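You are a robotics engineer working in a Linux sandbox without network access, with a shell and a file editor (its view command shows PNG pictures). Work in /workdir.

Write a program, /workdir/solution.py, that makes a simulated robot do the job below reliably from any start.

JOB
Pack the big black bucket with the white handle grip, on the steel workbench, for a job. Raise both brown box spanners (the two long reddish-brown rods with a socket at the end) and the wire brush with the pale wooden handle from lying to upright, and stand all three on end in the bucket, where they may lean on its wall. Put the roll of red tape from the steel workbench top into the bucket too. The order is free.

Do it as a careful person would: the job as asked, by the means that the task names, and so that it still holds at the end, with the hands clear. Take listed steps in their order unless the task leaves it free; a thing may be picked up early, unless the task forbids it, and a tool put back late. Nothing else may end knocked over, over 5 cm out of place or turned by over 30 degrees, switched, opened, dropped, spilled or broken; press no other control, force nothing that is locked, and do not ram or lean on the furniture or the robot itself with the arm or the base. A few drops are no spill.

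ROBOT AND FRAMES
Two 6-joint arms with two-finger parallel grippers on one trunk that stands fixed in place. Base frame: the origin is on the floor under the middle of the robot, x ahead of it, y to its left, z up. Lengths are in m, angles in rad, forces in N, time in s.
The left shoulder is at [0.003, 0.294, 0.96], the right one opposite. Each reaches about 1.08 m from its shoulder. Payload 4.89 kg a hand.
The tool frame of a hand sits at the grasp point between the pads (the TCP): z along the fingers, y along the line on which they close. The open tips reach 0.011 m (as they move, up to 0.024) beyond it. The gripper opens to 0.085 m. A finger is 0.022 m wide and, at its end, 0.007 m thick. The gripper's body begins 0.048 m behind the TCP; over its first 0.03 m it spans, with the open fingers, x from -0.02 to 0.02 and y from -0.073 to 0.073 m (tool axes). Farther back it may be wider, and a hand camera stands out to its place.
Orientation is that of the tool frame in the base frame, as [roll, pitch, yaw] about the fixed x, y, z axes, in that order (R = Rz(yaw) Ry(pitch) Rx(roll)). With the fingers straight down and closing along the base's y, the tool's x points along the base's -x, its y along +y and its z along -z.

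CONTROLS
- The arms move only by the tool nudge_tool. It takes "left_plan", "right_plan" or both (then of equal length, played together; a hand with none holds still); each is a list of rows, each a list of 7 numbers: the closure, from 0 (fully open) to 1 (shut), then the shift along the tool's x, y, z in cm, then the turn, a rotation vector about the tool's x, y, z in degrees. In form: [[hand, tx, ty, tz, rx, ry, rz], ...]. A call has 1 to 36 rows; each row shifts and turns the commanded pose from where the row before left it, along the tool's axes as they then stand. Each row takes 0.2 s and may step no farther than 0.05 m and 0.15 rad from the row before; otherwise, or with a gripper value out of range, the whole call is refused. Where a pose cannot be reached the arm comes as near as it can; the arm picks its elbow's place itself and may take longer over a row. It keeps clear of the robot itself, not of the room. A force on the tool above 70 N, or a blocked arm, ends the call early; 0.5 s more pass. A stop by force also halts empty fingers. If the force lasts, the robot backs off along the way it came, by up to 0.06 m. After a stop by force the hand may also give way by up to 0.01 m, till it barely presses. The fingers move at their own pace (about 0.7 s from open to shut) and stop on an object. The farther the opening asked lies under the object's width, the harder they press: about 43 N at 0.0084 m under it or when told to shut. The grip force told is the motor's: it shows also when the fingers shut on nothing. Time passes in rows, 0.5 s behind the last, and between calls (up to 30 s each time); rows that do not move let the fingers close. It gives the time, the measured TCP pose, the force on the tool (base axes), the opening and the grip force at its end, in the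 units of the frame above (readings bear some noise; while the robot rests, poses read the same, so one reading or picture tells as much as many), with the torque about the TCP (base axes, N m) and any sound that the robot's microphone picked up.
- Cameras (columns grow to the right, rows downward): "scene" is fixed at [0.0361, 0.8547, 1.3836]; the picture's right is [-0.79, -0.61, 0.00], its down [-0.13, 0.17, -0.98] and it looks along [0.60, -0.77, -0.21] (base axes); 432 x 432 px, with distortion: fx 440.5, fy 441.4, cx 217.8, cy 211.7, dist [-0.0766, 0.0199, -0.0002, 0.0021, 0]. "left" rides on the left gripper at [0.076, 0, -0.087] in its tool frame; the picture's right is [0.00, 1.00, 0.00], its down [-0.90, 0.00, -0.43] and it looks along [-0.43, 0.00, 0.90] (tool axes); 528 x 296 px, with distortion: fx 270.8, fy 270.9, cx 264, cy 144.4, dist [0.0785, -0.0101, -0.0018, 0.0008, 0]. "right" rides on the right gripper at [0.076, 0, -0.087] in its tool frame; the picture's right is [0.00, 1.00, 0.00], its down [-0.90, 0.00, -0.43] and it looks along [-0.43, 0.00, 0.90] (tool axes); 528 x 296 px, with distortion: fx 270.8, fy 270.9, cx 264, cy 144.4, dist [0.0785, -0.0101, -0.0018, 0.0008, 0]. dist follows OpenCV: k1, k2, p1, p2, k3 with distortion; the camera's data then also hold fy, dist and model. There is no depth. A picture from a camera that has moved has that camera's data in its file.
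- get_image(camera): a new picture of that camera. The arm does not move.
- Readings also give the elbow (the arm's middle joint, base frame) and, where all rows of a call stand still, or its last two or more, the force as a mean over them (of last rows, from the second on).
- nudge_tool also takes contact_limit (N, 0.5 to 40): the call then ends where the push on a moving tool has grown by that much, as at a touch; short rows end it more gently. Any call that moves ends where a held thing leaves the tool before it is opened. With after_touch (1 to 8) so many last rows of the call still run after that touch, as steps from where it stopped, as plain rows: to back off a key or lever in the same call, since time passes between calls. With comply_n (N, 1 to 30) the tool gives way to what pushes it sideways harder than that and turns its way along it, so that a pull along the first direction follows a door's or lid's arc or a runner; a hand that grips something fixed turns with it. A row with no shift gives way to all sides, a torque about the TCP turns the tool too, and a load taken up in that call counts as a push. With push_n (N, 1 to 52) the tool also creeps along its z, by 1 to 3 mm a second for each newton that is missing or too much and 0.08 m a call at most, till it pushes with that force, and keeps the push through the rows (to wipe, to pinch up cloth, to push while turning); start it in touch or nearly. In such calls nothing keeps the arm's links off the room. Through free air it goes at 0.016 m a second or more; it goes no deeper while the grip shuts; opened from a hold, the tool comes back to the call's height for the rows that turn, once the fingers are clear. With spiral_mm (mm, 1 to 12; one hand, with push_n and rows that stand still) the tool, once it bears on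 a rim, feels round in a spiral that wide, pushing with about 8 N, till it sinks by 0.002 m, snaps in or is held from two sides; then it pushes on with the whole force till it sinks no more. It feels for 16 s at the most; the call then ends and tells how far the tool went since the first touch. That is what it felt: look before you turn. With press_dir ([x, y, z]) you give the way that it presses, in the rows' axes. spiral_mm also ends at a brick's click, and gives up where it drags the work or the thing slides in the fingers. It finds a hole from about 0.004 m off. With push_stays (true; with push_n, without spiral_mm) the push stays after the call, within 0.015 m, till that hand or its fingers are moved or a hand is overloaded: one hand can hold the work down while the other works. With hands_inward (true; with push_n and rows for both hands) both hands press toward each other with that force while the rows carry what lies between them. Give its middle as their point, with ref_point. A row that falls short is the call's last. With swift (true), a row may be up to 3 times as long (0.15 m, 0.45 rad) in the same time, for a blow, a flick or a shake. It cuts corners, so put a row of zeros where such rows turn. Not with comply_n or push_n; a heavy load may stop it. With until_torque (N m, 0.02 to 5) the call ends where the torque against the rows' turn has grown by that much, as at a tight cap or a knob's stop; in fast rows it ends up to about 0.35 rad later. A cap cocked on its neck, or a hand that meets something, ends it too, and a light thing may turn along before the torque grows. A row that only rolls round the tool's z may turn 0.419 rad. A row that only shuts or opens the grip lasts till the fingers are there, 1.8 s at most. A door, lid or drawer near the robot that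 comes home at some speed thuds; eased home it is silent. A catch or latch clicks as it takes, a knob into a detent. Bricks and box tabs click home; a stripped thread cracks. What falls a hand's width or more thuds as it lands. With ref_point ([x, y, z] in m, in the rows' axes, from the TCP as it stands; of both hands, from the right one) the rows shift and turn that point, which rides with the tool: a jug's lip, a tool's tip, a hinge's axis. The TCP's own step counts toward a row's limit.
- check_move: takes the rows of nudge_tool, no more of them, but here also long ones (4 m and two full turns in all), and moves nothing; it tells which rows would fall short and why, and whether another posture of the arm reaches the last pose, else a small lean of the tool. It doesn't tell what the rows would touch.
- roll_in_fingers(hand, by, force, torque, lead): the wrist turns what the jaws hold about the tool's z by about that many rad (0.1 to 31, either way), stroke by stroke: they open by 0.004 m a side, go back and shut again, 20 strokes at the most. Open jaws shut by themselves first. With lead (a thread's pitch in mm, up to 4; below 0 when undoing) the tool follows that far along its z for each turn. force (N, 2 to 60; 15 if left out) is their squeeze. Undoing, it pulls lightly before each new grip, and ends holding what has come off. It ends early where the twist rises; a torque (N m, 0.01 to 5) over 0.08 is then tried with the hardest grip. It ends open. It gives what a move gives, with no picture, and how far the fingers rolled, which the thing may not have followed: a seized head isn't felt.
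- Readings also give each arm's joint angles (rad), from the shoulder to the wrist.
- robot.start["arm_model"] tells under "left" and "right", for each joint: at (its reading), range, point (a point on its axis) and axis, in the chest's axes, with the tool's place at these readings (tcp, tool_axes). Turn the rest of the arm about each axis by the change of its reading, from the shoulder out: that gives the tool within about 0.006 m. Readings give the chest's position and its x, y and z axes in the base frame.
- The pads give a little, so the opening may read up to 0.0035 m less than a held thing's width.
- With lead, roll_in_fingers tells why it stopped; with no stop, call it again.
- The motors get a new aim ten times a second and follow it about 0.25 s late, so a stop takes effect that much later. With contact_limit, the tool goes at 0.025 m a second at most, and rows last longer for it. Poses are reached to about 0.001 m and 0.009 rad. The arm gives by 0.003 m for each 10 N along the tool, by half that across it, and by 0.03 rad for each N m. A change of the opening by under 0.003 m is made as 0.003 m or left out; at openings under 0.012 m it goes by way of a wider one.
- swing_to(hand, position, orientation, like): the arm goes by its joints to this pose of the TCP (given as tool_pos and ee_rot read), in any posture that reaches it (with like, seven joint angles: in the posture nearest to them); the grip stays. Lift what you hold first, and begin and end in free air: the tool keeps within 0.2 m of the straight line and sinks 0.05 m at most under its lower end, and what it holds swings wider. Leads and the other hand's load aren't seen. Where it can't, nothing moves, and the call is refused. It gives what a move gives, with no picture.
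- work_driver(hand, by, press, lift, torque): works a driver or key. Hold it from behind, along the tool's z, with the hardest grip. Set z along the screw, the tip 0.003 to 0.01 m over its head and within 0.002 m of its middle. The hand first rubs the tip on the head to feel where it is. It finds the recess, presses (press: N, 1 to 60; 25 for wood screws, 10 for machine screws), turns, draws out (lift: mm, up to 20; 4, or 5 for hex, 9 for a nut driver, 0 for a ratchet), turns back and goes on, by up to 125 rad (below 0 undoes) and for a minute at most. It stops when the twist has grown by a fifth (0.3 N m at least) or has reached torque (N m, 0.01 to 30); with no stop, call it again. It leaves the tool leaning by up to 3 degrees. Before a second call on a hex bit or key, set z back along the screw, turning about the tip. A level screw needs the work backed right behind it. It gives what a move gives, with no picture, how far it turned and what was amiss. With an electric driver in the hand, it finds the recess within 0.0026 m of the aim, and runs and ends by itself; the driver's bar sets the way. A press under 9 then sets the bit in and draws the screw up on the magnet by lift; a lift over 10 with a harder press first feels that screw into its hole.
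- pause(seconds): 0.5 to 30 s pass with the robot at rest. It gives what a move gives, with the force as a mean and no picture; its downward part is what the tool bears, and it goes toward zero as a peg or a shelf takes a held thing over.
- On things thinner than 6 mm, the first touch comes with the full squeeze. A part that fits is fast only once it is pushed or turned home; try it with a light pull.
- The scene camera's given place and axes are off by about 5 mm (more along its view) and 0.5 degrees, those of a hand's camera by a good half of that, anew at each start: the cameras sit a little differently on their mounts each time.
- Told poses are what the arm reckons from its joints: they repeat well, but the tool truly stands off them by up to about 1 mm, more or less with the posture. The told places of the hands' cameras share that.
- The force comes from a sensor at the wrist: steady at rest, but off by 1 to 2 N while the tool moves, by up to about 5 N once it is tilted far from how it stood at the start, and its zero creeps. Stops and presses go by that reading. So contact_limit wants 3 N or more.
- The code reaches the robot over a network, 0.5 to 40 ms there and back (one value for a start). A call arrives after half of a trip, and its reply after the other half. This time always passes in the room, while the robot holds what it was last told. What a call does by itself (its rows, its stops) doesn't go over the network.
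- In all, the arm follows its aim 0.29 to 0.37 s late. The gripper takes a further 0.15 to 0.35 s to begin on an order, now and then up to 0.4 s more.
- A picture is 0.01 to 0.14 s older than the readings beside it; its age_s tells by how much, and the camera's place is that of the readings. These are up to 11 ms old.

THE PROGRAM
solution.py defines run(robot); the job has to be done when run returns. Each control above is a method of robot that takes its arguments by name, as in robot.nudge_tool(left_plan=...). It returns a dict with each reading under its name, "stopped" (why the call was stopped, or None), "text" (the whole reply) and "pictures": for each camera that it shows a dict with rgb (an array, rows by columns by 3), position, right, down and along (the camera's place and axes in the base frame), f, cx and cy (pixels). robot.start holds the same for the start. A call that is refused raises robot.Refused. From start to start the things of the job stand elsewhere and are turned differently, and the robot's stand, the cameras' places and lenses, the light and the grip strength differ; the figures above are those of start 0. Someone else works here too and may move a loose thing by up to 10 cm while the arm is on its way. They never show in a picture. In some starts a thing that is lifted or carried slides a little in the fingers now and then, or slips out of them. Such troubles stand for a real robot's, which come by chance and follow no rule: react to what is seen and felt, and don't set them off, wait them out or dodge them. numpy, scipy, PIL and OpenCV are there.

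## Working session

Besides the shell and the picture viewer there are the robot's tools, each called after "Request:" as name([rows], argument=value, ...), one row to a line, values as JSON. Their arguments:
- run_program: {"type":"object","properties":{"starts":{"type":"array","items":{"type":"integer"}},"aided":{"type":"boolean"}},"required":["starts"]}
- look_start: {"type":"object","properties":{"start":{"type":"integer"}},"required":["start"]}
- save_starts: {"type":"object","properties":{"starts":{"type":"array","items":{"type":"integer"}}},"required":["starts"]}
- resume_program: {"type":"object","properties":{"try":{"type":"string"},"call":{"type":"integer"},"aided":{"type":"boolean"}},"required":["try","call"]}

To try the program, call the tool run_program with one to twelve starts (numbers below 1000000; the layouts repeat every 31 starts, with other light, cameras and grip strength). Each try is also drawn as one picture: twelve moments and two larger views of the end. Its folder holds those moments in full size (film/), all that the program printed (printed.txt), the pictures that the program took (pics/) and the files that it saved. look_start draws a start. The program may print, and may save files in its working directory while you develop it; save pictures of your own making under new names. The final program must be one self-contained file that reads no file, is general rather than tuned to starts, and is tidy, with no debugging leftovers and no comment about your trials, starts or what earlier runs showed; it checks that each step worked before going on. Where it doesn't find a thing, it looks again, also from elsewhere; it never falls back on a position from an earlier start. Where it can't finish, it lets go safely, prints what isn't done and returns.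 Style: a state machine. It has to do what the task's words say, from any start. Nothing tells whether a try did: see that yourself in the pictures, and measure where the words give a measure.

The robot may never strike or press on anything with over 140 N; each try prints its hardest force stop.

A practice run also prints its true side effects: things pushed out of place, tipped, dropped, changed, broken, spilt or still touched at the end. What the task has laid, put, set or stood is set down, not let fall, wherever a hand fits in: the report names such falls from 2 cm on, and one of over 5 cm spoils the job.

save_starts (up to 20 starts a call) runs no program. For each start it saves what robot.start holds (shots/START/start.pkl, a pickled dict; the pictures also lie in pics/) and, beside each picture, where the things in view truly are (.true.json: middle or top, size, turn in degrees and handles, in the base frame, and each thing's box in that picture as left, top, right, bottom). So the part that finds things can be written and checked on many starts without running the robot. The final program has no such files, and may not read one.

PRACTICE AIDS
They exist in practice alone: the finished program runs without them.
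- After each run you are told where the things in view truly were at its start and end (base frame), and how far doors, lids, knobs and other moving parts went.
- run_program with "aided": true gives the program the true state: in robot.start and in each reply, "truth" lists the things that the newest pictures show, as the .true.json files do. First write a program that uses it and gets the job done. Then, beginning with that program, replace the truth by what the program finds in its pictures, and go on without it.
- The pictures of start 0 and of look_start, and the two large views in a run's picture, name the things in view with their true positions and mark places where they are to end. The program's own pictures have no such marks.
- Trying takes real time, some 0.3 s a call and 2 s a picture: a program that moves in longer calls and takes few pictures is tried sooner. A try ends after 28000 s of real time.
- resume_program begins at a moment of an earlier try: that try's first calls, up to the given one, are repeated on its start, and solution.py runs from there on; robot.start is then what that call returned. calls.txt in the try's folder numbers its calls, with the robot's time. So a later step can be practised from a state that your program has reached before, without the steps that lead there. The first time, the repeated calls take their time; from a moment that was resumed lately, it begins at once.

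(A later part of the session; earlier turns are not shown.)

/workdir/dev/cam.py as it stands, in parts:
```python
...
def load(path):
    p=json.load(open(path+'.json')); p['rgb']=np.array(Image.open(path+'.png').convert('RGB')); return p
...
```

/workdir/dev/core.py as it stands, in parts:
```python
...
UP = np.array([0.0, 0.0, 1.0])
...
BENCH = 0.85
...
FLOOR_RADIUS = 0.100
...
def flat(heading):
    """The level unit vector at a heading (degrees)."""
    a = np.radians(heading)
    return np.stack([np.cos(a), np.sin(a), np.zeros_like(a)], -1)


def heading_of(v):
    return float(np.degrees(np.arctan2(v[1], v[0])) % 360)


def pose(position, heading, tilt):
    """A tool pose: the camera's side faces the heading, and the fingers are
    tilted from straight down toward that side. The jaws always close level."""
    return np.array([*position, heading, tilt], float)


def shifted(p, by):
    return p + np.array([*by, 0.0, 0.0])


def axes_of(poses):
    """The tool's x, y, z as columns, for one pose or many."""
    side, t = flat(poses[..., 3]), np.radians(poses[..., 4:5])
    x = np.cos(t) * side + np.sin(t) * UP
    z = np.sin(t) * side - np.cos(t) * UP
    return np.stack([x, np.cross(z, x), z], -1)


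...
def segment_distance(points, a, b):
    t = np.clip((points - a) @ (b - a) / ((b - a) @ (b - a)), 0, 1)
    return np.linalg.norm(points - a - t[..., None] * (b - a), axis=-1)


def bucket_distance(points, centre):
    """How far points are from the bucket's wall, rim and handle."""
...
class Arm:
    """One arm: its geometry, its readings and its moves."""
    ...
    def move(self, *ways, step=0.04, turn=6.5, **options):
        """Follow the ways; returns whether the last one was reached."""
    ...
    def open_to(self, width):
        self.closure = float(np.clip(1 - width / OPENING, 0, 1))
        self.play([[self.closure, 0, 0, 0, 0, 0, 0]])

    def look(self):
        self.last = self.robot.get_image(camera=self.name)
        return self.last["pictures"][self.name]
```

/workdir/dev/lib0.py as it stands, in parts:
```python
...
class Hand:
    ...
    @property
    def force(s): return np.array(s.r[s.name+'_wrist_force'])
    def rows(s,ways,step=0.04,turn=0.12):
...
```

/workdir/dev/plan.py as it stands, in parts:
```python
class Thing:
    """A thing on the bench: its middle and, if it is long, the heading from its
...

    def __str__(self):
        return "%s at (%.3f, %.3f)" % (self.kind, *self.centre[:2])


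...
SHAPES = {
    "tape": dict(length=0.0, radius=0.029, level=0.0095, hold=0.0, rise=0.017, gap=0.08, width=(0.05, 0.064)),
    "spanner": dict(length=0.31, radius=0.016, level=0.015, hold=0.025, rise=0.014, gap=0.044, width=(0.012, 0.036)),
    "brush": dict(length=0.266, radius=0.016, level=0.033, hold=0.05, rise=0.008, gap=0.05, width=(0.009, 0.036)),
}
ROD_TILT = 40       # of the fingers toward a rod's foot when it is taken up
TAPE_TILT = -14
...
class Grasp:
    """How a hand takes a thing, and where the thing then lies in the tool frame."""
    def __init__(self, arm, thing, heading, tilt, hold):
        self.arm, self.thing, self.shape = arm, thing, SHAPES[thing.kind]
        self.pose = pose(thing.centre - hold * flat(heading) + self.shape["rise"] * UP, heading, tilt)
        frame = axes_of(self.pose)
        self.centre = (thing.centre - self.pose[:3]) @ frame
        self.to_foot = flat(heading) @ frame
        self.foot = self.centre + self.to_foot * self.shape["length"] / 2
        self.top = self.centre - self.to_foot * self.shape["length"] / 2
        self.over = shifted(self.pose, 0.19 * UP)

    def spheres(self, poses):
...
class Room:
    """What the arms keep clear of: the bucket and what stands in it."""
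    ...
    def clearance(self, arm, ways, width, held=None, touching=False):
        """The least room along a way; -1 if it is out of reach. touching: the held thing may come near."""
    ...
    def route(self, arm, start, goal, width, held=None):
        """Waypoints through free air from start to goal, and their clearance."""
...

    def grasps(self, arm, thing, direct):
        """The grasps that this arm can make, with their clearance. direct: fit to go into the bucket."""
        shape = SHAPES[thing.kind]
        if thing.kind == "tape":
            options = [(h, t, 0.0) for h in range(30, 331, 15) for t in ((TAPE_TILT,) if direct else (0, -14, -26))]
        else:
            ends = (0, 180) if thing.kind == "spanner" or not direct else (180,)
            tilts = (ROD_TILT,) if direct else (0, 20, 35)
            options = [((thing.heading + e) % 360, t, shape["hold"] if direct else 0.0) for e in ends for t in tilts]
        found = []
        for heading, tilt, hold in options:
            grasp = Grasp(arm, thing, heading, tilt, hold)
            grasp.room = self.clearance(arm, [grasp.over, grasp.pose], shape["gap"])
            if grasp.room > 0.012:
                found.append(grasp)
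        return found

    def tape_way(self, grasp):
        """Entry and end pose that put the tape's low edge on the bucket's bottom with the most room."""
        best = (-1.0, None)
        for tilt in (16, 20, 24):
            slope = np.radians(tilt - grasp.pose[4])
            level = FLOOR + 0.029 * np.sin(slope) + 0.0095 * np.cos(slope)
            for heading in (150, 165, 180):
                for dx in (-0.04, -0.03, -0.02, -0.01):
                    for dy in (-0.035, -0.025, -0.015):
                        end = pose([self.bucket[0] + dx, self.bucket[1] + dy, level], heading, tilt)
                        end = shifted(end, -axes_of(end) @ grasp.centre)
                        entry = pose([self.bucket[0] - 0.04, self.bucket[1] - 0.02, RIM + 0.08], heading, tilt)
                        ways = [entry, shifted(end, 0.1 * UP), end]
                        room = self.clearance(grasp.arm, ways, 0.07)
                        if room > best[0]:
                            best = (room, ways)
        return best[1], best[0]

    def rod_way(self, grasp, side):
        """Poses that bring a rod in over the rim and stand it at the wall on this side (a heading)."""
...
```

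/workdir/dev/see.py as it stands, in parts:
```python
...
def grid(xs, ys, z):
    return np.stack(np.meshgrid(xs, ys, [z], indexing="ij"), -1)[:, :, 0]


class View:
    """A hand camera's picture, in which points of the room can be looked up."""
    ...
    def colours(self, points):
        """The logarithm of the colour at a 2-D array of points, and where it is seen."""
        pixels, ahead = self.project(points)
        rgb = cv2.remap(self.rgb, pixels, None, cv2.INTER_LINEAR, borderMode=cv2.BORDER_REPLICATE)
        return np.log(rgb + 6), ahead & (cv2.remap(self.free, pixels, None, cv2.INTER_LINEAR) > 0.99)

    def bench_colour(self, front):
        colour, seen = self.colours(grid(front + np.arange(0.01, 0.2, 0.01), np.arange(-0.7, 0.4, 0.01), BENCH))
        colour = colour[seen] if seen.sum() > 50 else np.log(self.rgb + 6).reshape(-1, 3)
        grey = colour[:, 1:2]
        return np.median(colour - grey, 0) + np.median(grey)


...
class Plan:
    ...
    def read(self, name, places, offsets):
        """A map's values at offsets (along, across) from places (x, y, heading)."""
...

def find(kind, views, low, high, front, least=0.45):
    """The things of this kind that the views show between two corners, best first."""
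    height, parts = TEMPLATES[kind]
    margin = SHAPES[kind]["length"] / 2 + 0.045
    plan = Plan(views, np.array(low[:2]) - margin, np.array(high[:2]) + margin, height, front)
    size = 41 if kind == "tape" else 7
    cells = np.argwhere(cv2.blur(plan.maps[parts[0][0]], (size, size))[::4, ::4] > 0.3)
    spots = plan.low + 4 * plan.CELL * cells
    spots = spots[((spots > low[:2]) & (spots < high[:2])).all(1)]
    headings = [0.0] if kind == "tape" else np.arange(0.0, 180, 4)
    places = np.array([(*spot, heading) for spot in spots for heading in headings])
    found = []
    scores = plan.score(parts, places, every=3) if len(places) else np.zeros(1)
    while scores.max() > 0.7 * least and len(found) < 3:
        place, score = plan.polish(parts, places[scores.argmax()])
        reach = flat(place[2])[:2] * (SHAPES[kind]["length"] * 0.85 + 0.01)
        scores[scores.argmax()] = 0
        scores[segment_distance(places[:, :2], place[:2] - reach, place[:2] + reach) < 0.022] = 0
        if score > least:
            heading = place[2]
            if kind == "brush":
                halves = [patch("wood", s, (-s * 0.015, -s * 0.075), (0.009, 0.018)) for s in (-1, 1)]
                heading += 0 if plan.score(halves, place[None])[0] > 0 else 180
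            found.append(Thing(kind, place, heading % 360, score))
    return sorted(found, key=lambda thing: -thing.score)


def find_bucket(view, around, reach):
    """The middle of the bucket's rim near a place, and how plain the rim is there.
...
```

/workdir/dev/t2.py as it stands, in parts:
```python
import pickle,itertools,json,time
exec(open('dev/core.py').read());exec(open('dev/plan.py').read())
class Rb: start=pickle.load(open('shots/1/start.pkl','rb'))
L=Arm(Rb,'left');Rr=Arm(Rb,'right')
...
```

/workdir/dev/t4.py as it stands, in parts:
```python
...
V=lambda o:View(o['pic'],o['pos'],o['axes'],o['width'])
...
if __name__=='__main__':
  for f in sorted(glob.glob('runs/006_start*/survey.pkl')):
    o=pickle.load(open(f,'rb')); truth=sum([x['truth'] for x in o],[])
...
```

```bash
cd /workdir
python3 - <<'E'
s=open('dev/plan.py').read()
s=s.replace('''        self.over = shifted(self.pose, 0.19 * UP)
''','''        self.near = shifted(self.pose, 0.08 * UP)
        self.over = shifted(self.pose, 0.19 * UP)
        self.room = -1.0

    def choose_approach(self, room):
        """Come from above, from the arm's side or along the fingers, whichever has most room."""
        inward, back = flat(heading_of(self.arm.base - self.pose[:3])), -axes_of(self.pose)[:, 2]
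        for side in (0 * UP, 0.04 * inward, 0.08 * inward, 0.2 * (back - back[2] * UP)):
            over, near = shifted(self.pose, side + 0.19 * UP), shifted(self.pose, side / 5 + 0.08 * UP)
            gap = room.clearance(self.arm, [over, near, shifted(self.pose, 0.035 * UP), self.pose], self.shape["gap"])
            if min(gap, 0.04) > min(self.room, 0.04) + 0.003:
                self.room, self.over, self.near = gap, over, near
        return self
''')
i=s.index('    def grasps(self'); j=s.index('    def tape_way')
s=s[:i]+'''    def grasps(self, arm, thing, packing):
        """The grasps that this arm can make. packing: ones that serve to put the thing in the bucket."""
        if thing.kind == "tape":
            options = [(h, t, 0.0) for h in range(30, 331, 15) for t in ((TAPE_TILT,) if packing else (0, 15, -15, 28, -28))]
        elif packing:
            ends = (0, 180) if thing.kind == "spanner" else (180,)
            options = [((thing.heading + e) % 360, ROD_TILT, SHAPES[thing.kind]["hold"]) for e in ends]
        else:
            options = [((thing.heading + e) % 360, t, 0.0) for e in (0, 180) for t in (20, 35)]
        grasps = [Grasp(arm, thing, *option).choose_approach(self) for option in options]
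        return [grasp for grasp in grasps if grasp.room > 0.012]

'''+s[j:]
open('dev/plan.py','w').write(s)

s=open('dev/see.py').read()
s=s.replace('''def find(kind, views, low, high, front, least=0.45):
    """The things of this kind that the views show between two corners, best first."""''','''def find(kind, views, low, high, front, least=0.45):
    """The things of this kind that the views show, whole or in part, between two corners; best first."""''')
s=s.replace('''        if score > least:
''','''        score /= max(plan.read("seen", place[None], parts[0][2]).mean(), 0.6)
        if score > least:
''')
s+='''

class Clutter:
    """How far each spot of the bench is from anything that does not look like bare bench."""

    CELL = 0.003

    def __init__(self, views, low, high, front):
        self.low = np.array(low[:2])
        self.points = grid(np.arange(low[0], high[0], self.CELL), np.arange(low[1], high[1], self.CELL), BENCH)
        self.bare = np.zeros(self.points.shape[:2], bool)
        steepest = np.zeros(self.points.shape[:2])
        for view in views:
            colour, seen = view.colours(self.points)
            colour = cv2.GaussianBlur(colour - view.bench_colour(front), (0, 0), 1.0)
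            slope = np.hypot(*np.gradient(colour, axis=(0, 1))).max(-1)
            bare = (slope < 0.085) & (np.ptp(colour, axis=-1) < 0.25) & (np.abs(colour[..., 1]) < 0.6)
            rays = view.picture["position"] - self.points
            steep = cv2.erode(seen.astype(np.uint8), np.ones((7, 7))) * rays[..., 2] / np.linalg.norm(rays, axis=-1)
            self.bare = np.where(steep > steepest, bare, self.bare)
            steepest = np.maximum(steep, steepest)

    def without(self, thing, others):
        """A function that tells the free distance at points once this thing is taken away."""
        bare = self.bare | (thing.distance(self.points) < 0.022)
        for other in others:
            bare &= other.distance(self.points) > 0
        free = cv2.distanceTransform(np.pad(bare, 1).astype(np.uint8), cv2.DIST_L2, 3) * self.CELL

        def distance(points):
            cells = np.clip(np.round((points[..., :2] - self.low) / self.CELL).astype(int) + 1, 0, np.array(free.shape) - 1)
            return free[cells[..., 0], cells[..., 1]]
        return distance
'''
open('dev/see.py','w').write(s)
s=open('dev/plan.py').read()
s=s.replace('''    def __str__(self):''','''    def line(self):
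        return self.centre + np.linspace(-0.5, 0.5, 15)[:, None] * SHAPES[self.kind]["length"] * flat(self.heading)

    def distance(self, points):
        """From its outline, seen from above."""
        ends = self.line()[[0, -1], :2] + [[0, 0], [1e-4, 0]]
        return segment_distance(points[..., :2], *ends) - SHAPES[self.kind]["radius"]

    def __str__(self):''')
open('dev/plan.py','w').write(s)
s=open('dev/core.py').read()
s=s.replace('''    def look(self):
        self.last = self.robot.get_image(camera=self.name)
        return self.last["pictures"][self.name]
''','''    def look(self):
        picture = self.robot.get_image(camera=self.name)["pictures"][self.name]
        return View(picture, self.position, self.axes, self.width)
''')
open('dev/core.py','w').write(s)
E
cat > dev/job.py <<'E'


WANTED = {"tape": 1, "brush": 1, "spanner": 2}
PARKED = {"left": pose([0.42, 0.45, 1.38], 180, 0), "right": pose([0.36, -0.56, 1.3], 180, 0)}
SIDES = {"brush": [15], "spanner": [85, -55]}


class Job:
    """The state machine: each state is a method that returns the next one."""

    def __init__(self, robot):
        self.left, self.right = Arm(robot, "left"), Arm(robot, "right")
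        self.room = None
        self.front = None
        self.things = []
        self.packed = []
        self.grasp = self.target = None
        self.setbacks = 0

    def run(self):
        state = self.locate_bucket
        while state and self.setbacks < 8:
            self.note(state.__name__)
            state = state()

    def note(self, *words):
        pass

    def setback(self, why, state):
        print("Setback:", why)
        self.setbacks += 1
        return state

    def travel(self, arm, goal, held=None):
        ways, room = self.room.route(arm, arm.pose, goal, arm.width, held)
        self.note("travel", arm.name, np.round(goal, 3), "room %.3f" % room, ways and len(ways))
        return room > 0.004 and arm.move(*ways)

    def park(self, arm):
        if np.linalg.norm(arm.pose[:3] - PARKED[arm.name][:3]) > 0.02:
            self.travel(arm, PARKED[arm.name])

    def missing(self):
        return {kind: count - self.packed.count(kind) for kind, count in WANTED.items() if count > self.packed.count(kind)}

    def holds(self, grasp):
        low, high = grasp.shape["width"]
        return low < grasp.arm.width < high

    def locate_bucket(self):
        self.left.move(pose([0.58, 0.36, 1.38], 180, 8))
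        centre, plain = find_bucket(self.left.look(), np.array([0.7, 0.36]), 0.25)
        self.room = Room(centre)
        self.front = centre[0] - FLOOR_RADIUS
        self.note("bucket", centre, plain)
        return self.survey

    def view_bucket(self):
        self.travel(self.left, pose([self.room.bucket[0] - 0.12, self.room.bucket[1], 1.38], 180, 10))
        view = self.left.look()
        centre, plain = find_bucket(view, self.room.bucket, 0.13)
        self.note("bucket", centre, plain)
        self.room.bucket = centre
        return view

    def survey(self):
        self.park(self.left)
        bucket, views = self.room.bucket, []
        for y in (-0.8, -0.56, -0.33):
            self.travel(self.right, pose([self.front + 0.05, bucket[1] + y, 1.24], 180, 6))
            views.append(self.right.look())
        low, high = [self.front - 0.05, bucket[1] - 1.15], [self.front + 0.42, bucket[1] + 0.1]
        self.things = []
        for kind, count in self.missing().items():
            self.things += find(kind, views, low, high, self.front)[:count]
        self.clutter = Clutter(views, low, high, self.front)
        self.note("things", ["%s %.0f s%.2f" % (t, t.heading, t.score) for t in self.things])
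        return self.choose

    def choose(self):
        order = list(WANTED)
        things = sorted(self.things, key=lambda t: (order.index(t.kind), t.centre[0]))
        if "tape" in self.missing():
            things = [t for t in things if t.kind == "tape"]
        for thing in things:
            if self.plan_pack(thing) or self.plan_relay(thing):
                return self.take
        return self.setback("nothing in reach", self.survey)

    def merit(self, grasp, free):
        """Room for the arm and for the fingers, and a liking for an upright hand."""
        frame = axes_of(grasp.pose)
        fingers = [grasp.pose[:3] + frame @ [0, s * (grasp.shape["gap"] / 2 + y), z]
                   for s in (-1, 1) for y, z in ((0.006, 0.015), (0.02, -0.025))]
        return min(grasp.room, 0.05) + min(free(np.array(fingers)).min(), 0.025) - 2e-4 * abs(grasp.pose[4]) - 2e-5 * abs(grasp.pose[3] - 180)

    def free_of(self, thing):
        return self.clutter.without(thing, [t for t in self.things if t is not thing])

    def plan_pack(self, thing):
        free = self.free_of(thing)
        grasps = self.room.grasps(self.left, thing, True)
        if not grasps:
            return False
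        self.grasp, self.target = max(grasps, key=lambda g: self.merit(g, free)), None
        return True

    def spots(self, thing, free):
        """Places on the bench for a thing, the freest first."""
        headings = [0] if thing.kind == "tape" else (235, 250, 265, 90, 105, 120)
        rated = []
        for x in self.front + np.arange(0.04, 0.18, 0.015):
            for y in self.room.bucket[1] - np.arange(0.22, 0.8, 0.03):
                for heading in headings:
                    spot = Thing(thing.kind, (x, y), heading)
                    line = spot.line()
                    gap = min(free(line).min() - SHAPES[thing.kind]["radius"], free(spot.centre) - 0.035)
                    inside = line[:, 0].min() - self.front - SHAPES[thing.kind]["radius"]
                    if inside > 0.008 and min(t.distance(line).min() for t in [*self.things, Thing("tape", (0, 0))] if t is not thing) > 0.03:
                        rated.append((min(gap, 0.025) + 0.3 * min(x - self.front, 0.09), spot))
        return sorted(rated, key=lambda r: -r[0])

    def plan_relay(self, thing):
        free = self.free_of(thing)
        grasps = sorted(self.room.grasps(self.right, thing, False), key=lambda g: -self.merit(g, free))
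        best = (-1.0, None, None)
        for rating, spot in self.spots(thing, free) if grasps else ():
            if rating + 0.05 < best[0] + 0.003:
                break
            if thing.kind == "tape":
                takes = [Grasp(self.left, spot, h, TAPE_TILT, 0.0).choose_approach(self.room) for h in (210, 240)]
            else:
                takes = [Grasp(self.left, spot, (spot.heading + 180) % 360, ROD_TILT, SHAPES[spot.kind]["hold"]).choose_approach(self.room)]
            rating += min(max(g.room for g in takes), 0.05)
            if rating <= best[0] or max(g.room for g in takes) < 0.025 or not self.has_slack(spot):
                continue
            for grasp in grasps[:6]:
                target = self.laying(grasp, spot)
                if target:
                    best = (rating, grasp, target)
                    break
        self.grasp, self.target = best[1:]
        self.note("relay rating %.3f" % best[0], self.target and (str(self.target.thing), self.target.thing.heading, np.round(self.target.pose, 3)))
        return self.grasp is not None

    def has_slack(self, spot):
        """Whether the left hand still gets at a thing that ends up a little farther away."""
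        farther = spot.centre + 0.012 * flat(heading_of(spot.centre - self.left.base))
        return bool(self.room.grasps(self.left, Thing(spot.kind, farther, spot.heading), True))

    def laying(self, grasp, spot):
        """The grasp as it will be with the thing lying at the spot, if the arm can do that."""
        turned = grasp.pose[3] + spot.heading - grasp.thing.heading
        headings = {"tape": [grasp.pose[3], 180, 150, 210], "brush": [turned % 360],
                    "spanner": sorted([turned % 360, (turned + 180) % 360], key=lambda h: abs(h - grasp.pose[3]))}[spot.kind]
        for heading in headings:
            target = Grasp(grasp.arm, spot, heading, grasp.pose[4], 0.0).choose_approach(self.room)
            if target.room > 0.025:
                return target
        return None

    def refind(self, arm, thing):
        """Where the hand's camera now sees the thing, or None."""
        found = find(thing.kind, [arm.look()], thing.centre - 0.13, thing.centre + 0.13, self.front)
        found.sort(key=lambda t: np.linalg.norm(t.centre - thing.centre) - 0.15 * t.score)
        self.note("refind", ["%s %.0f s%.2f" % (t, t.heading, t.score) for t in found])
        return found[0] if found else None

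    def take(self):
        grasp = self.grasp
        arm, thing = grasp.arm, grasp.thing
        self.park(self.right if arm is self.left else self.left)
        if arm is self.left:
            self.view_bucket()
        arm.open_to(grasp.shape["gap"])
        if not self.travel(arm, grasp.over):
            return self.setback("could not get over the %s" % thing, self.survey)
        for stage in ("over", "near"):
            if stage == "near":
                arm.move(grasp.near)
            seen = self.refind(arm, thing)
            period = 360 if thing.kind == "brush" and stage == "over" else 180
            turn = 0.0 if not seen or thing.kind == "tape" else (seen.heading - thing.heading + period / 2) % period - period / 2
            if not seen or np.linalg.norm(seen.centre - thing.centre) > 0.02 or abs(turn) > 8:
                arm.move(grasp.over)
                return self.setback("the %s has moved" % thing, self.survey)
            thing.centre, thing.heading = seen.centre, thing.heading + turn
            grasp = Grasp(arm, thing, grasp.pose[3] + turn, grasp.pose[4], grasp.hold).choose_approach(self.room)
        self.grasp = grasp
        arm.move(shifted(grasp.pose, 0.04 * UP))
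        arm.move(grasp.pose, step=0.01, contact_limit=5)
        self.note("down", np.round(arm.pose - grasp.pose, 4), arm.stopped)
        if arm.pose[2] - grasp.pose[2] > 0.006:
            arm.move(grasp.near, grasp.over)
            return self.setback("the fingers met something at the %s" % thing, self.survey)
        arm.open_to(0)
        self.note("width", arm.width)
        if self.holds(grasp):
            arm.move(shifted(grasp.pose, 0.035 * UP), grasp.near, step=0.02)
            self.note("lifted", arm.width, arm.stopped, arm.reading[arm.name + "_wrist_force"], arm.reading[arm.name + "_moment"])
        if not self.holds(grasp):
            arm.open_to(grasp.shape["gap"])
            arm.move(grasp.near, grasp.over)
            return self.setback("no hold of the %s" % thing, self.survey)
        return self.lay_down if self.target else self.pack

    def lost(self):
        return self.setback("the %s left the fingers" % self.grasp.thing.kind, self.survey)

    def lay_down(self):
        grasp, target, arm = self.grasp, self.target, self.grasp.arm
        arm.move(grasp.over)
        if self.holds(grasp):
            self.travel(arm, target.over, grasp)
        if self.holds(grasp):
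            arm.move(target.near, shifted(target.pose, 0.04 * UP))
        if self.holds(grasp):
            self.peek(grasp)
            arm.move(shifted(target.pose, -0.008 * UP), step=0.01, contact_limit=7)
        self.note("laid", np.round(arm.pose - target.pose, 4), arm.stopped, arm.width)
        held = self.holds(grasp)
        arm.open_to(grasp.shape["gap"])
        arm.move(shifted(arm.pose, 0.04 * UP), target.near, target.over)
        if not held:
            return self.lost()
        thing = self.refind(arm, target.thing)
        if thing:
            self.things[self.things.index(grasp.thing)] = thing
        if not thing or not self.plan_pack(thing):
            return self.setback("the %s is not where it was laid" % target.thing, self.survey)
        return self.take

    def peek(self, grasp):
        pass

    def pack(self):
        grasp, arm, kind = self.grasp, self.left, self.grasp.thing.kind
        arm.move(grasp.over)
        if kind == "tape":
            ways, room = self.room.tape_way(grasp)
        else:
            side = SIDES[kind][self.packed.count(kind)]
            ways, room = self.room.rod_way(grasp, side)
        self.note("way", np.round(ways[-1], 3), "room %.3f" % room)
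        if self.holds(grasp):
            self.peek(grasp)
            self.travel(arm, ways[0], grasp)
        if not self.holds(grasp):
            return self.lost()
        self.peek(grasp)
        arm.move(ways[1])
        arm.move(*ways[2:], shifted(ways[-1], -0.015 * UP), step=0.01, contact_limit=4)
        self.note("set", np.round(arm.pose - ways[-1], 4), arm.stopped, arm.width, arm.reading["left_wrist_force"])
        self.peek(grasp)
        arm.open_to(0.072 if kind == "tape" else grasp.shape["gap"])
        self.peek(grasp)
        if kind == "tape":
            arm.move(ways[1], ways[0])
        else:
            frame = axes_of(arm.pose)
            foot = arm.position + frame @ grasp.foot - self.room.bucket
            self.room.standing.append((foot, foot - frame @ grasp.to_foot * grasp.shape["length"]))
            back = shifted(arm.pose, -0.07 * frame[:, 2])
            arm.move(back, step=0.015)
            arm.move(shifted(back, -0.13 * frame[:, 2] * [0.4, 0.4, 1.3]))
        self.packed.append(kind)
        self.view_bucket()
        return self.survey if self.missing() else self.finish

    def finish(self):
        self.park(self.left)
        self.park(self.right)
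        return None


def run(robot):
    Job(robot).run()
E
sed -i 's/self.arm, self.thing, self.shape = arm, thing, SHAPES\[thing.kind\]/self.arm, self.thing, self.hold, self.shape = arm, thing, hold, SHAPES[thing.kind]/' dev/plan.py
cat > dev/log.py <<'E'


import pickle as _pk, traceback as _tb
np.set_printoptions(suppress=True, precision=4, linewidth=200)
_K={'box spanner':'spanner','wire brush':'brush','insulating tape':'tape','bucket':'bucket'}
class _Spy:
    def __init__(s,r): s._r=r; s.n=0; s.t=0; s.truth=[]; s.shots=[]; s.last=r.start; s.known={}
    def __getattr__(s,k):
        v=getattr(s._r,k)
        if k in('start','Refused') or not callable(v): return v
        def f(**kw):
            o=v(**kw); s.n+=1; s.t=o.get('time',s.t)
            if 'time' in o: s.last=o
            if o.get('stopped') and 'contact_limit' not in kw: print('   !! call',s.n,'t',s.t,'stopped:',o['stopped'])
            snd=[l for l in o.get('text','').split('\n') if 'sound' in l or 'heard' in l or 'thud' in l]
            if snd: print('   ~~ call',s.n,snd)
            if k=='get_image':
                s.truth=[t for t in o.get('truth') or [] if t['name'] in _K]
                c=kw['camera']
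                if c!='scene': s.shots.append(dict(n=s.n,cam=c,pic=o['pictures'][c],pos=np.array(s.last[c+'_tool_pos']),axes=Rotation.from_euler('xyz',s.last[c+'_ee_rot']).as_matrix(),width=s.last[c+'_gripper_width'],truth=s.truth,state=s.state))
                for t in s.truth:
                    key=(tuple(t['centre']),t['yaw'],t['tilt'])
                    old=s.known.setdefault(t['name'],[])
                    if not any(np.abs(np.array(key[0])-o_[0]).max()<0.003 and abs(key[2]-o_[2])<2 for o_ in old):
                        old.append(key); print('      T',s.n,_K[t['name']],t['centre'],'yaw',t['yaw'],'tilt',t['tilt'],t['foot_top_z'])
            return o
        return f
class DevJob(Job):
    def __init__(s,robot): s.spy=_Spy(robot); s.spy.state=''; Job.__init__(s,s.spy); s.aided='truth' in robot.start
    def note(s,*w):
        if len(w)==1: s.spy.state=w[0]
        print('[%d %.0fs]'%(s.spy.n,s.spy.t),*w)
    def peek(s,g):
        if not s.aided: return
        g.arm.look(); a=g.arm
        for t in s.spy.truth:
            if _K[t['name']]==g.thing.kind:
                d=(np.array(t['centre'])-a.position)@a.axes-g.centre
                if np.linalg.norm(d)<0.12: print('      in hand off',np.round(d*1000),'along %.0f'%(1000*d@g.to_foot),'tilt',t['tilt'],'expected %.0f'%abs(a.pose[4]-g.pose[4]))
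def run(robot):
    j=DevJob(robot)
    try: j.run()
    except Exception: _tb.print_exc(); print(_tb.format_exc())
    _pk.dump(j.spy.shots,open('shots.pkl','wb'))
E
cat > dev/build.sh <<'E'
cd /workdir; cat dev/core.py dev/plan.py dev/see.py dev/job.py > solution.py; [ "$1" = final ] || cat dev/log.py >> solution.py; python3 -m py_compile solution.py
E
sh dev/build.sh
cat > dev/t6.py <<'E'
import sys;sys.path.insert(0,'dev')
from t4 import *
exec(open('dev/job.py').read())
from PIL import Image
ims=[]
for f in sorted(glob.glob('runs/006_start*/survey.pkl')):
    class Rb: start=pickle.load(open('shots/1/start.pkl','rb'))
    o=pickle.load(open(f,'rb')); j=Job(Rb)
    B,_=find_bucket(V(o[0]),np.array([0.7,0.36]),0.25); j.room=Room(B); j.front=B[0]-.1
    views=[V(x) for x in o[1:]]
    low, high = [j.front - 0.05, B[1] - 1.15], [j.front + 0.42, B[1] + 0.1]
    for k,c in WANTED.items(): j.things+=find(k,views,low,high,j.front)[:c]
    j.clutter=Clutter(views,low,high,j.front)
    im=np.repeat(j.clutter.bare[...,None]*200,3,2).astype(np.uint8)
    s=f[14:16]
    for t in sorted(j.things,key=lambda t:(list(WANTED).index(t.kind),t.centre[0])):
        t0=time.time()
        if j.plan_pack(t): s+=' | %s direct %.0f'%(t.kind,j.grasp.room*1000)
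        elif j.plan_relay(t):
            sp=j.target.thing; s+=' | %s g(%d,%d,%.0f)->(%.2f,%.2f,%d) %.1fs'%(t.kind[:2],*j.grasp.pose[3:],j.grasp.room*1000,*(sp.centre-B)[:2],sp.heading,time.time()-t0)
            c=((sp.line()[[0,-1],:2]-low)/.003).astype(int); cv2.line(im,tuple(map(int,c[0,::-1])),tuple(map(int,c[1,::-1])),(255,0,0),3)
        else: s+=' | %s NONE'%t.kind
        j.clutter.bare|=t.distance(j.clutter.points)<0.022; j.things.remove(t)
    print(s); ims.append(im)
Image.fromarray(np.vstack([np.hstack([cv2.resize(x,ims[0].shape[1::-1]) for x in ims[i:i+3]]) for i in (0,3,6,9)])).save('v/a.png')
E
python3 dev/t6.py
```

```text
0/ | ta g(180,0,77)->(0.02,-0.37,0) 0.3s | br g(284,20,214)->(0.00,-0.28,250) 0.1s | sp g(91,20,580)->(0.00,-0.28,250) 0.1s | sp g(90,20,224)->(0.00,-0.28,250) 0.1s
10 | ta g(300,-28,39)->(-0.03,-0.64,0) 0.3s | br g(257,20,163)->(0.00,-0.28,250) 0.1s | sp g(238,20,552)->(0.00,-0.31,250) 0.1s | sp g(90,20,228)->(0.00,-0.31,250) 0.1s
12 | tape direct 50 | br g(252,20,275)->(0.00,-0.61,105) 0.2s | sp g(89,20,227)->(0.00,-0.61,105) 0.1s | sp g(89,20,557)->(0.00,-0.61,105) 0.1s
14 | ta g(240,-28,54)->(0.03,-0.55,0) 0.4s | br g(250,20,204)->(0.00,-0.28,250) 0.2s | sp g(61,20,649)->(0.00,-0.31,265) 0.1s | sp g(90,20,232)->(0.00,-0.31,265) 0.1s
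17 | ta g(300,-28,46)->(-0.02,-0.37,0) 0.4s | brush direct 241 | sp g(89,20,560)->(0.00,-0.31,265) 0.1s | sp g(269,20,174)->(0.00,-0.31,265) 0.1s
2/ | ta g(195,0,51)->(-0.03,-0.37,0) 0.3s | br g(263,20,255)->(0.00,-0.61,105) 0.2s | sp g(90,20,230)->(0.00,-0.43,250) 0.1s | sp g(90,20,560)->(0.00,-0.43,250) 0.1s
23 | ta g(195,-15,50)->(-0.02,-0.64,0) 0.3s | br g(111,20,235)->(0.00,-0.40,250) 0.2s | sp g(90,20,561)->(0.00,-0.43,265) 0.1s | spanner direct 89
27 | ta g(255,-28,42)->(-0.02,-0.37,0) 0.4s | br g(97,20,311)->(0.03,-0.28,235) 0.2s | sp g(86,20,295)->(0.00,-0.67,105) 0.1s | sp g(90,20,232)->(0.00,-0.67,105) 0.1s
29 | ta g(225,-15,50)->(0.00,-0.37,0) 0.3s | brush direct 47 | sp g(224,20,522)->(0.00,-0.31,250) 0.1s | sp g(270,20,177)->(0.00,-0.31,250) 0.1s
3/ | ta g(225,-28,52)->(0.00,-0.52,0) 0.4s | br g(96,20,225)->(-0.04,-0.67,90) 0.2s | sp g(251,20,476)->(0.02,-0.67,120) 0.1s | sp g(105,20,214)->(0.02,-0.67,120) 0.1s
5/ | ta g(180,-15,46)->(-0.04,-0.37,0) 0.4s | br g(82,20,217)->(0.00,-0.28,250) 0.2s | sp g(269,20,489)->(0.00,-0.31,265) 0.1s | sp g(91,20,160)->(0.00,-0.31,265) 0.1s
9/ | ta g(240,-28,52)->(0.00,-0.58,0) 0.2s | brush direct 202 | sp g(241,20,510)->(0.00,-0.28,250) 0.1s | sp g(90,20,220)->(0.00,-0.28,250) 0.1s
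```

View /workdir/v/a.png

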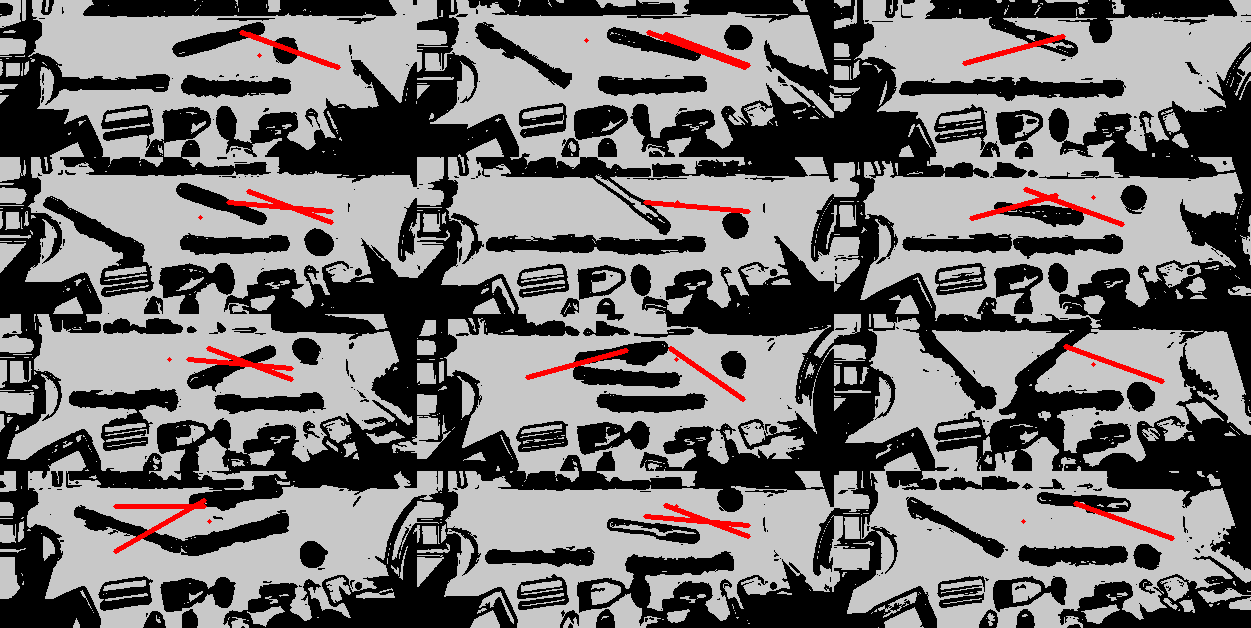

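```bash
cd /workdir; python3 - <<'E'
s=open('dev/job.py').read()
s=s.replace('''                    if inside > 0.008 and min(t.distance(line).min() for t in [*self.things, Thing("tape", (0, 0))] if t is not thing) > 0.03:
''','''                    apart = min([t.distance(line).min() for t in self.things if t is not thing]
                                + [bucket_distance(line, self.room.bucket).min() - 0.015])
                    if inside > 0.008 and apart > 0.03:
''')
open('dev/job.py','w').write(s)
E
sh dev/build.sh
```

```text
(no output)
```

Request:
run_program(starts=[0], aided=true)

```text
start 0: the program ran to its end; ended at 110 s after 83 calls; force stops 0; side effects: none; picture: runs/007_start0/film.png
truly, at the start (base frame, m): box spanner middle [0.853, -0.445, 0.865], turned -89.0 degrees; bucket middle [0.76, 0.36, 0.982], turned -90.0 degrees; box spanner middle [0.86, -0.085, 0.865], turned -90.0 degrees; wire brush middle [0.718, -0.137, 0.87], turned -75.0 degrees; insulating tape middle [0.756, 0.062, 0.859], turned 81.0 degrees; bucket handle middle [0.627, 0.36, 1.088], turned to 93.0 degrees (shut 93.0, open -93.0)
truly, at the end (base frame, m): box spanner middle [0.853, -0.445, 0.865], turned -89.0 degrees; bucket middle [0.76, 0.36, 0.982], turned -90.0 degrees; box spanner middle [0.86, -0.085, 0.865], turned -90.0 degrees; wire brush middle [0.718, -0.137, 0.87], turned -75.0 degrees; insulating tape middle [0.775, -0.014, 0.859], turned 82.0 degrees; bucket handle middle [0.627, 0.36, 1.088], turned to 93.0 degrees (shut 93.0, open -93.0)
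truly, parts that move: bucket handle turns from 93 (shut) to -93 (open) degrees: 93 at the start, 93 to 93 on the way, 93 at the end; bench vice jaw slides from 0 (shut) to 80 (open) mm: 60 at the start, 60 to 60 on the way, 60 at the end; ball valve lever turns from 0 (shut) to 90 (open) degrees: 0 at the start, 0 to 0 on the way, 0 at the end; right workbench drawer slides from 0 (shut) to 360 (open) mm: 0 at the start, 0 to 0 on the way, 0 at the end; left workbench drawer slides from 0 (shut) to 360 (open) mm: 0 at the start, 0 to 0 on the way, 0 at the end
4   1.24  180.      6.   ] room 0.595 1
[61 82s] travel right [  0.71   -0.204   1.24  180.      6.   ] room 0.372 1
[63 84s] travel right [  0.71    0.026   1.24  180.      6.   ] room -1.000 None
[64 84s] things ['tape at (0.775, -0.015) 360 s0.70', 'brush at (0.715, -0.138) 105 s0.85', 'spanner at (0.852, -0.446) 91 s0.83', 'spanner at (0.860, -0.082) 90 s0.80']
[64 84s] choose
[64 84s] take
[64 84s] travel right [  0.36  -0.56   1.3  180.     0.  ] room 0.373 1
[65 88s] travel left [  0.641   0.356   1.38  180.     10.   ] room -1.000 None
[66 88s] bucket [0.7629 0.3579 0.    ] 0.4392464625006371
[67 90s] travel left [  0.775  -0.015   1.066 225.    -14.   ] room -1.000 None
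Setback: could not get over the tape at (0.775, -0.015)
[67 90s] survey
[67 90s] travel left [  0.42   0.45   1.38 180.     0.  ] room -1.000 None
[67 90s] travel right [  0.71   -0.442   1.24  180.      6.   ] room 0.595 1
[69 92s] travel right [  0.71   -0.202   1.24  180.      6.   ] room 0.372 1
[71 95s] travel right [  0.71    0.028   1.24  180.      6.   ] room -1.000 None
[72 95s] things ['tape at (0.776, -0.014) 1 s0.70', 'brush at (0.715, -0.137) 105 s0.85', 'spanner at (0.852, -0.446) 91 s0.82', 'spanner at (0.860, -0.084) 90 s0.80']
[72 95s] choose
[72 95s] take
[72 95s] travel right [  0.36  -0.56   1.3  180.     0.  ] room 0.372 1
[73 99s] travel left [  0.643   0.358   1.38  180.     10.   ] room -1.000 None
[74 99s] bucket [0.7609 0.3555 0.    ] 0.4625774565019905
[75 100s] travel left [  0.776  -0.014   1.066 225.    -14.   ] room -1.000 None
Setback: could not get over the tape at (0.776, -0.014)
[75 100s] survey
[75 100s] travel left [  0.42   0.45   1.38 180.     0.  ] room -1.000 None
[75 100s] travel right [  0.71   -0.444   1.24  180.      6.   ] room 0.595 1
[77 103s] travel right [  0.71   -0.204   1.24  180.      6.   ] room 0.372 1
[79 105s] travel right [  0.71    0.026   1.24  180.      6.   ] room -1.000 None
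[80 105s] things ['tape at (0.776, -0.013) 360 s0.70', 'brush at (0.715, -0.137) 105 s0.85', 'spanner at (0.852, -0.446) 91 s0.83', 'spanner at (0.860, -0.082) 90 s0.82']
[80 105s] choose
[80 105s] take
[80 105s] travel right [  0.36  -0.56   1.3  180.     0.  ] room 0.372 1
[81 109s] travel left [  0.641   0.356   1.38  180.     10.   ] room -1.000 None
[82 109s] bucket [0.7629 0.3578 0.    ] 0.43915682837144876
[83 110s] travel left [  0.776  -0.013   1.066 225.    -14.   ] room -1.000 None
Setback: could not get over the tape at (0.776, -0.013)
```

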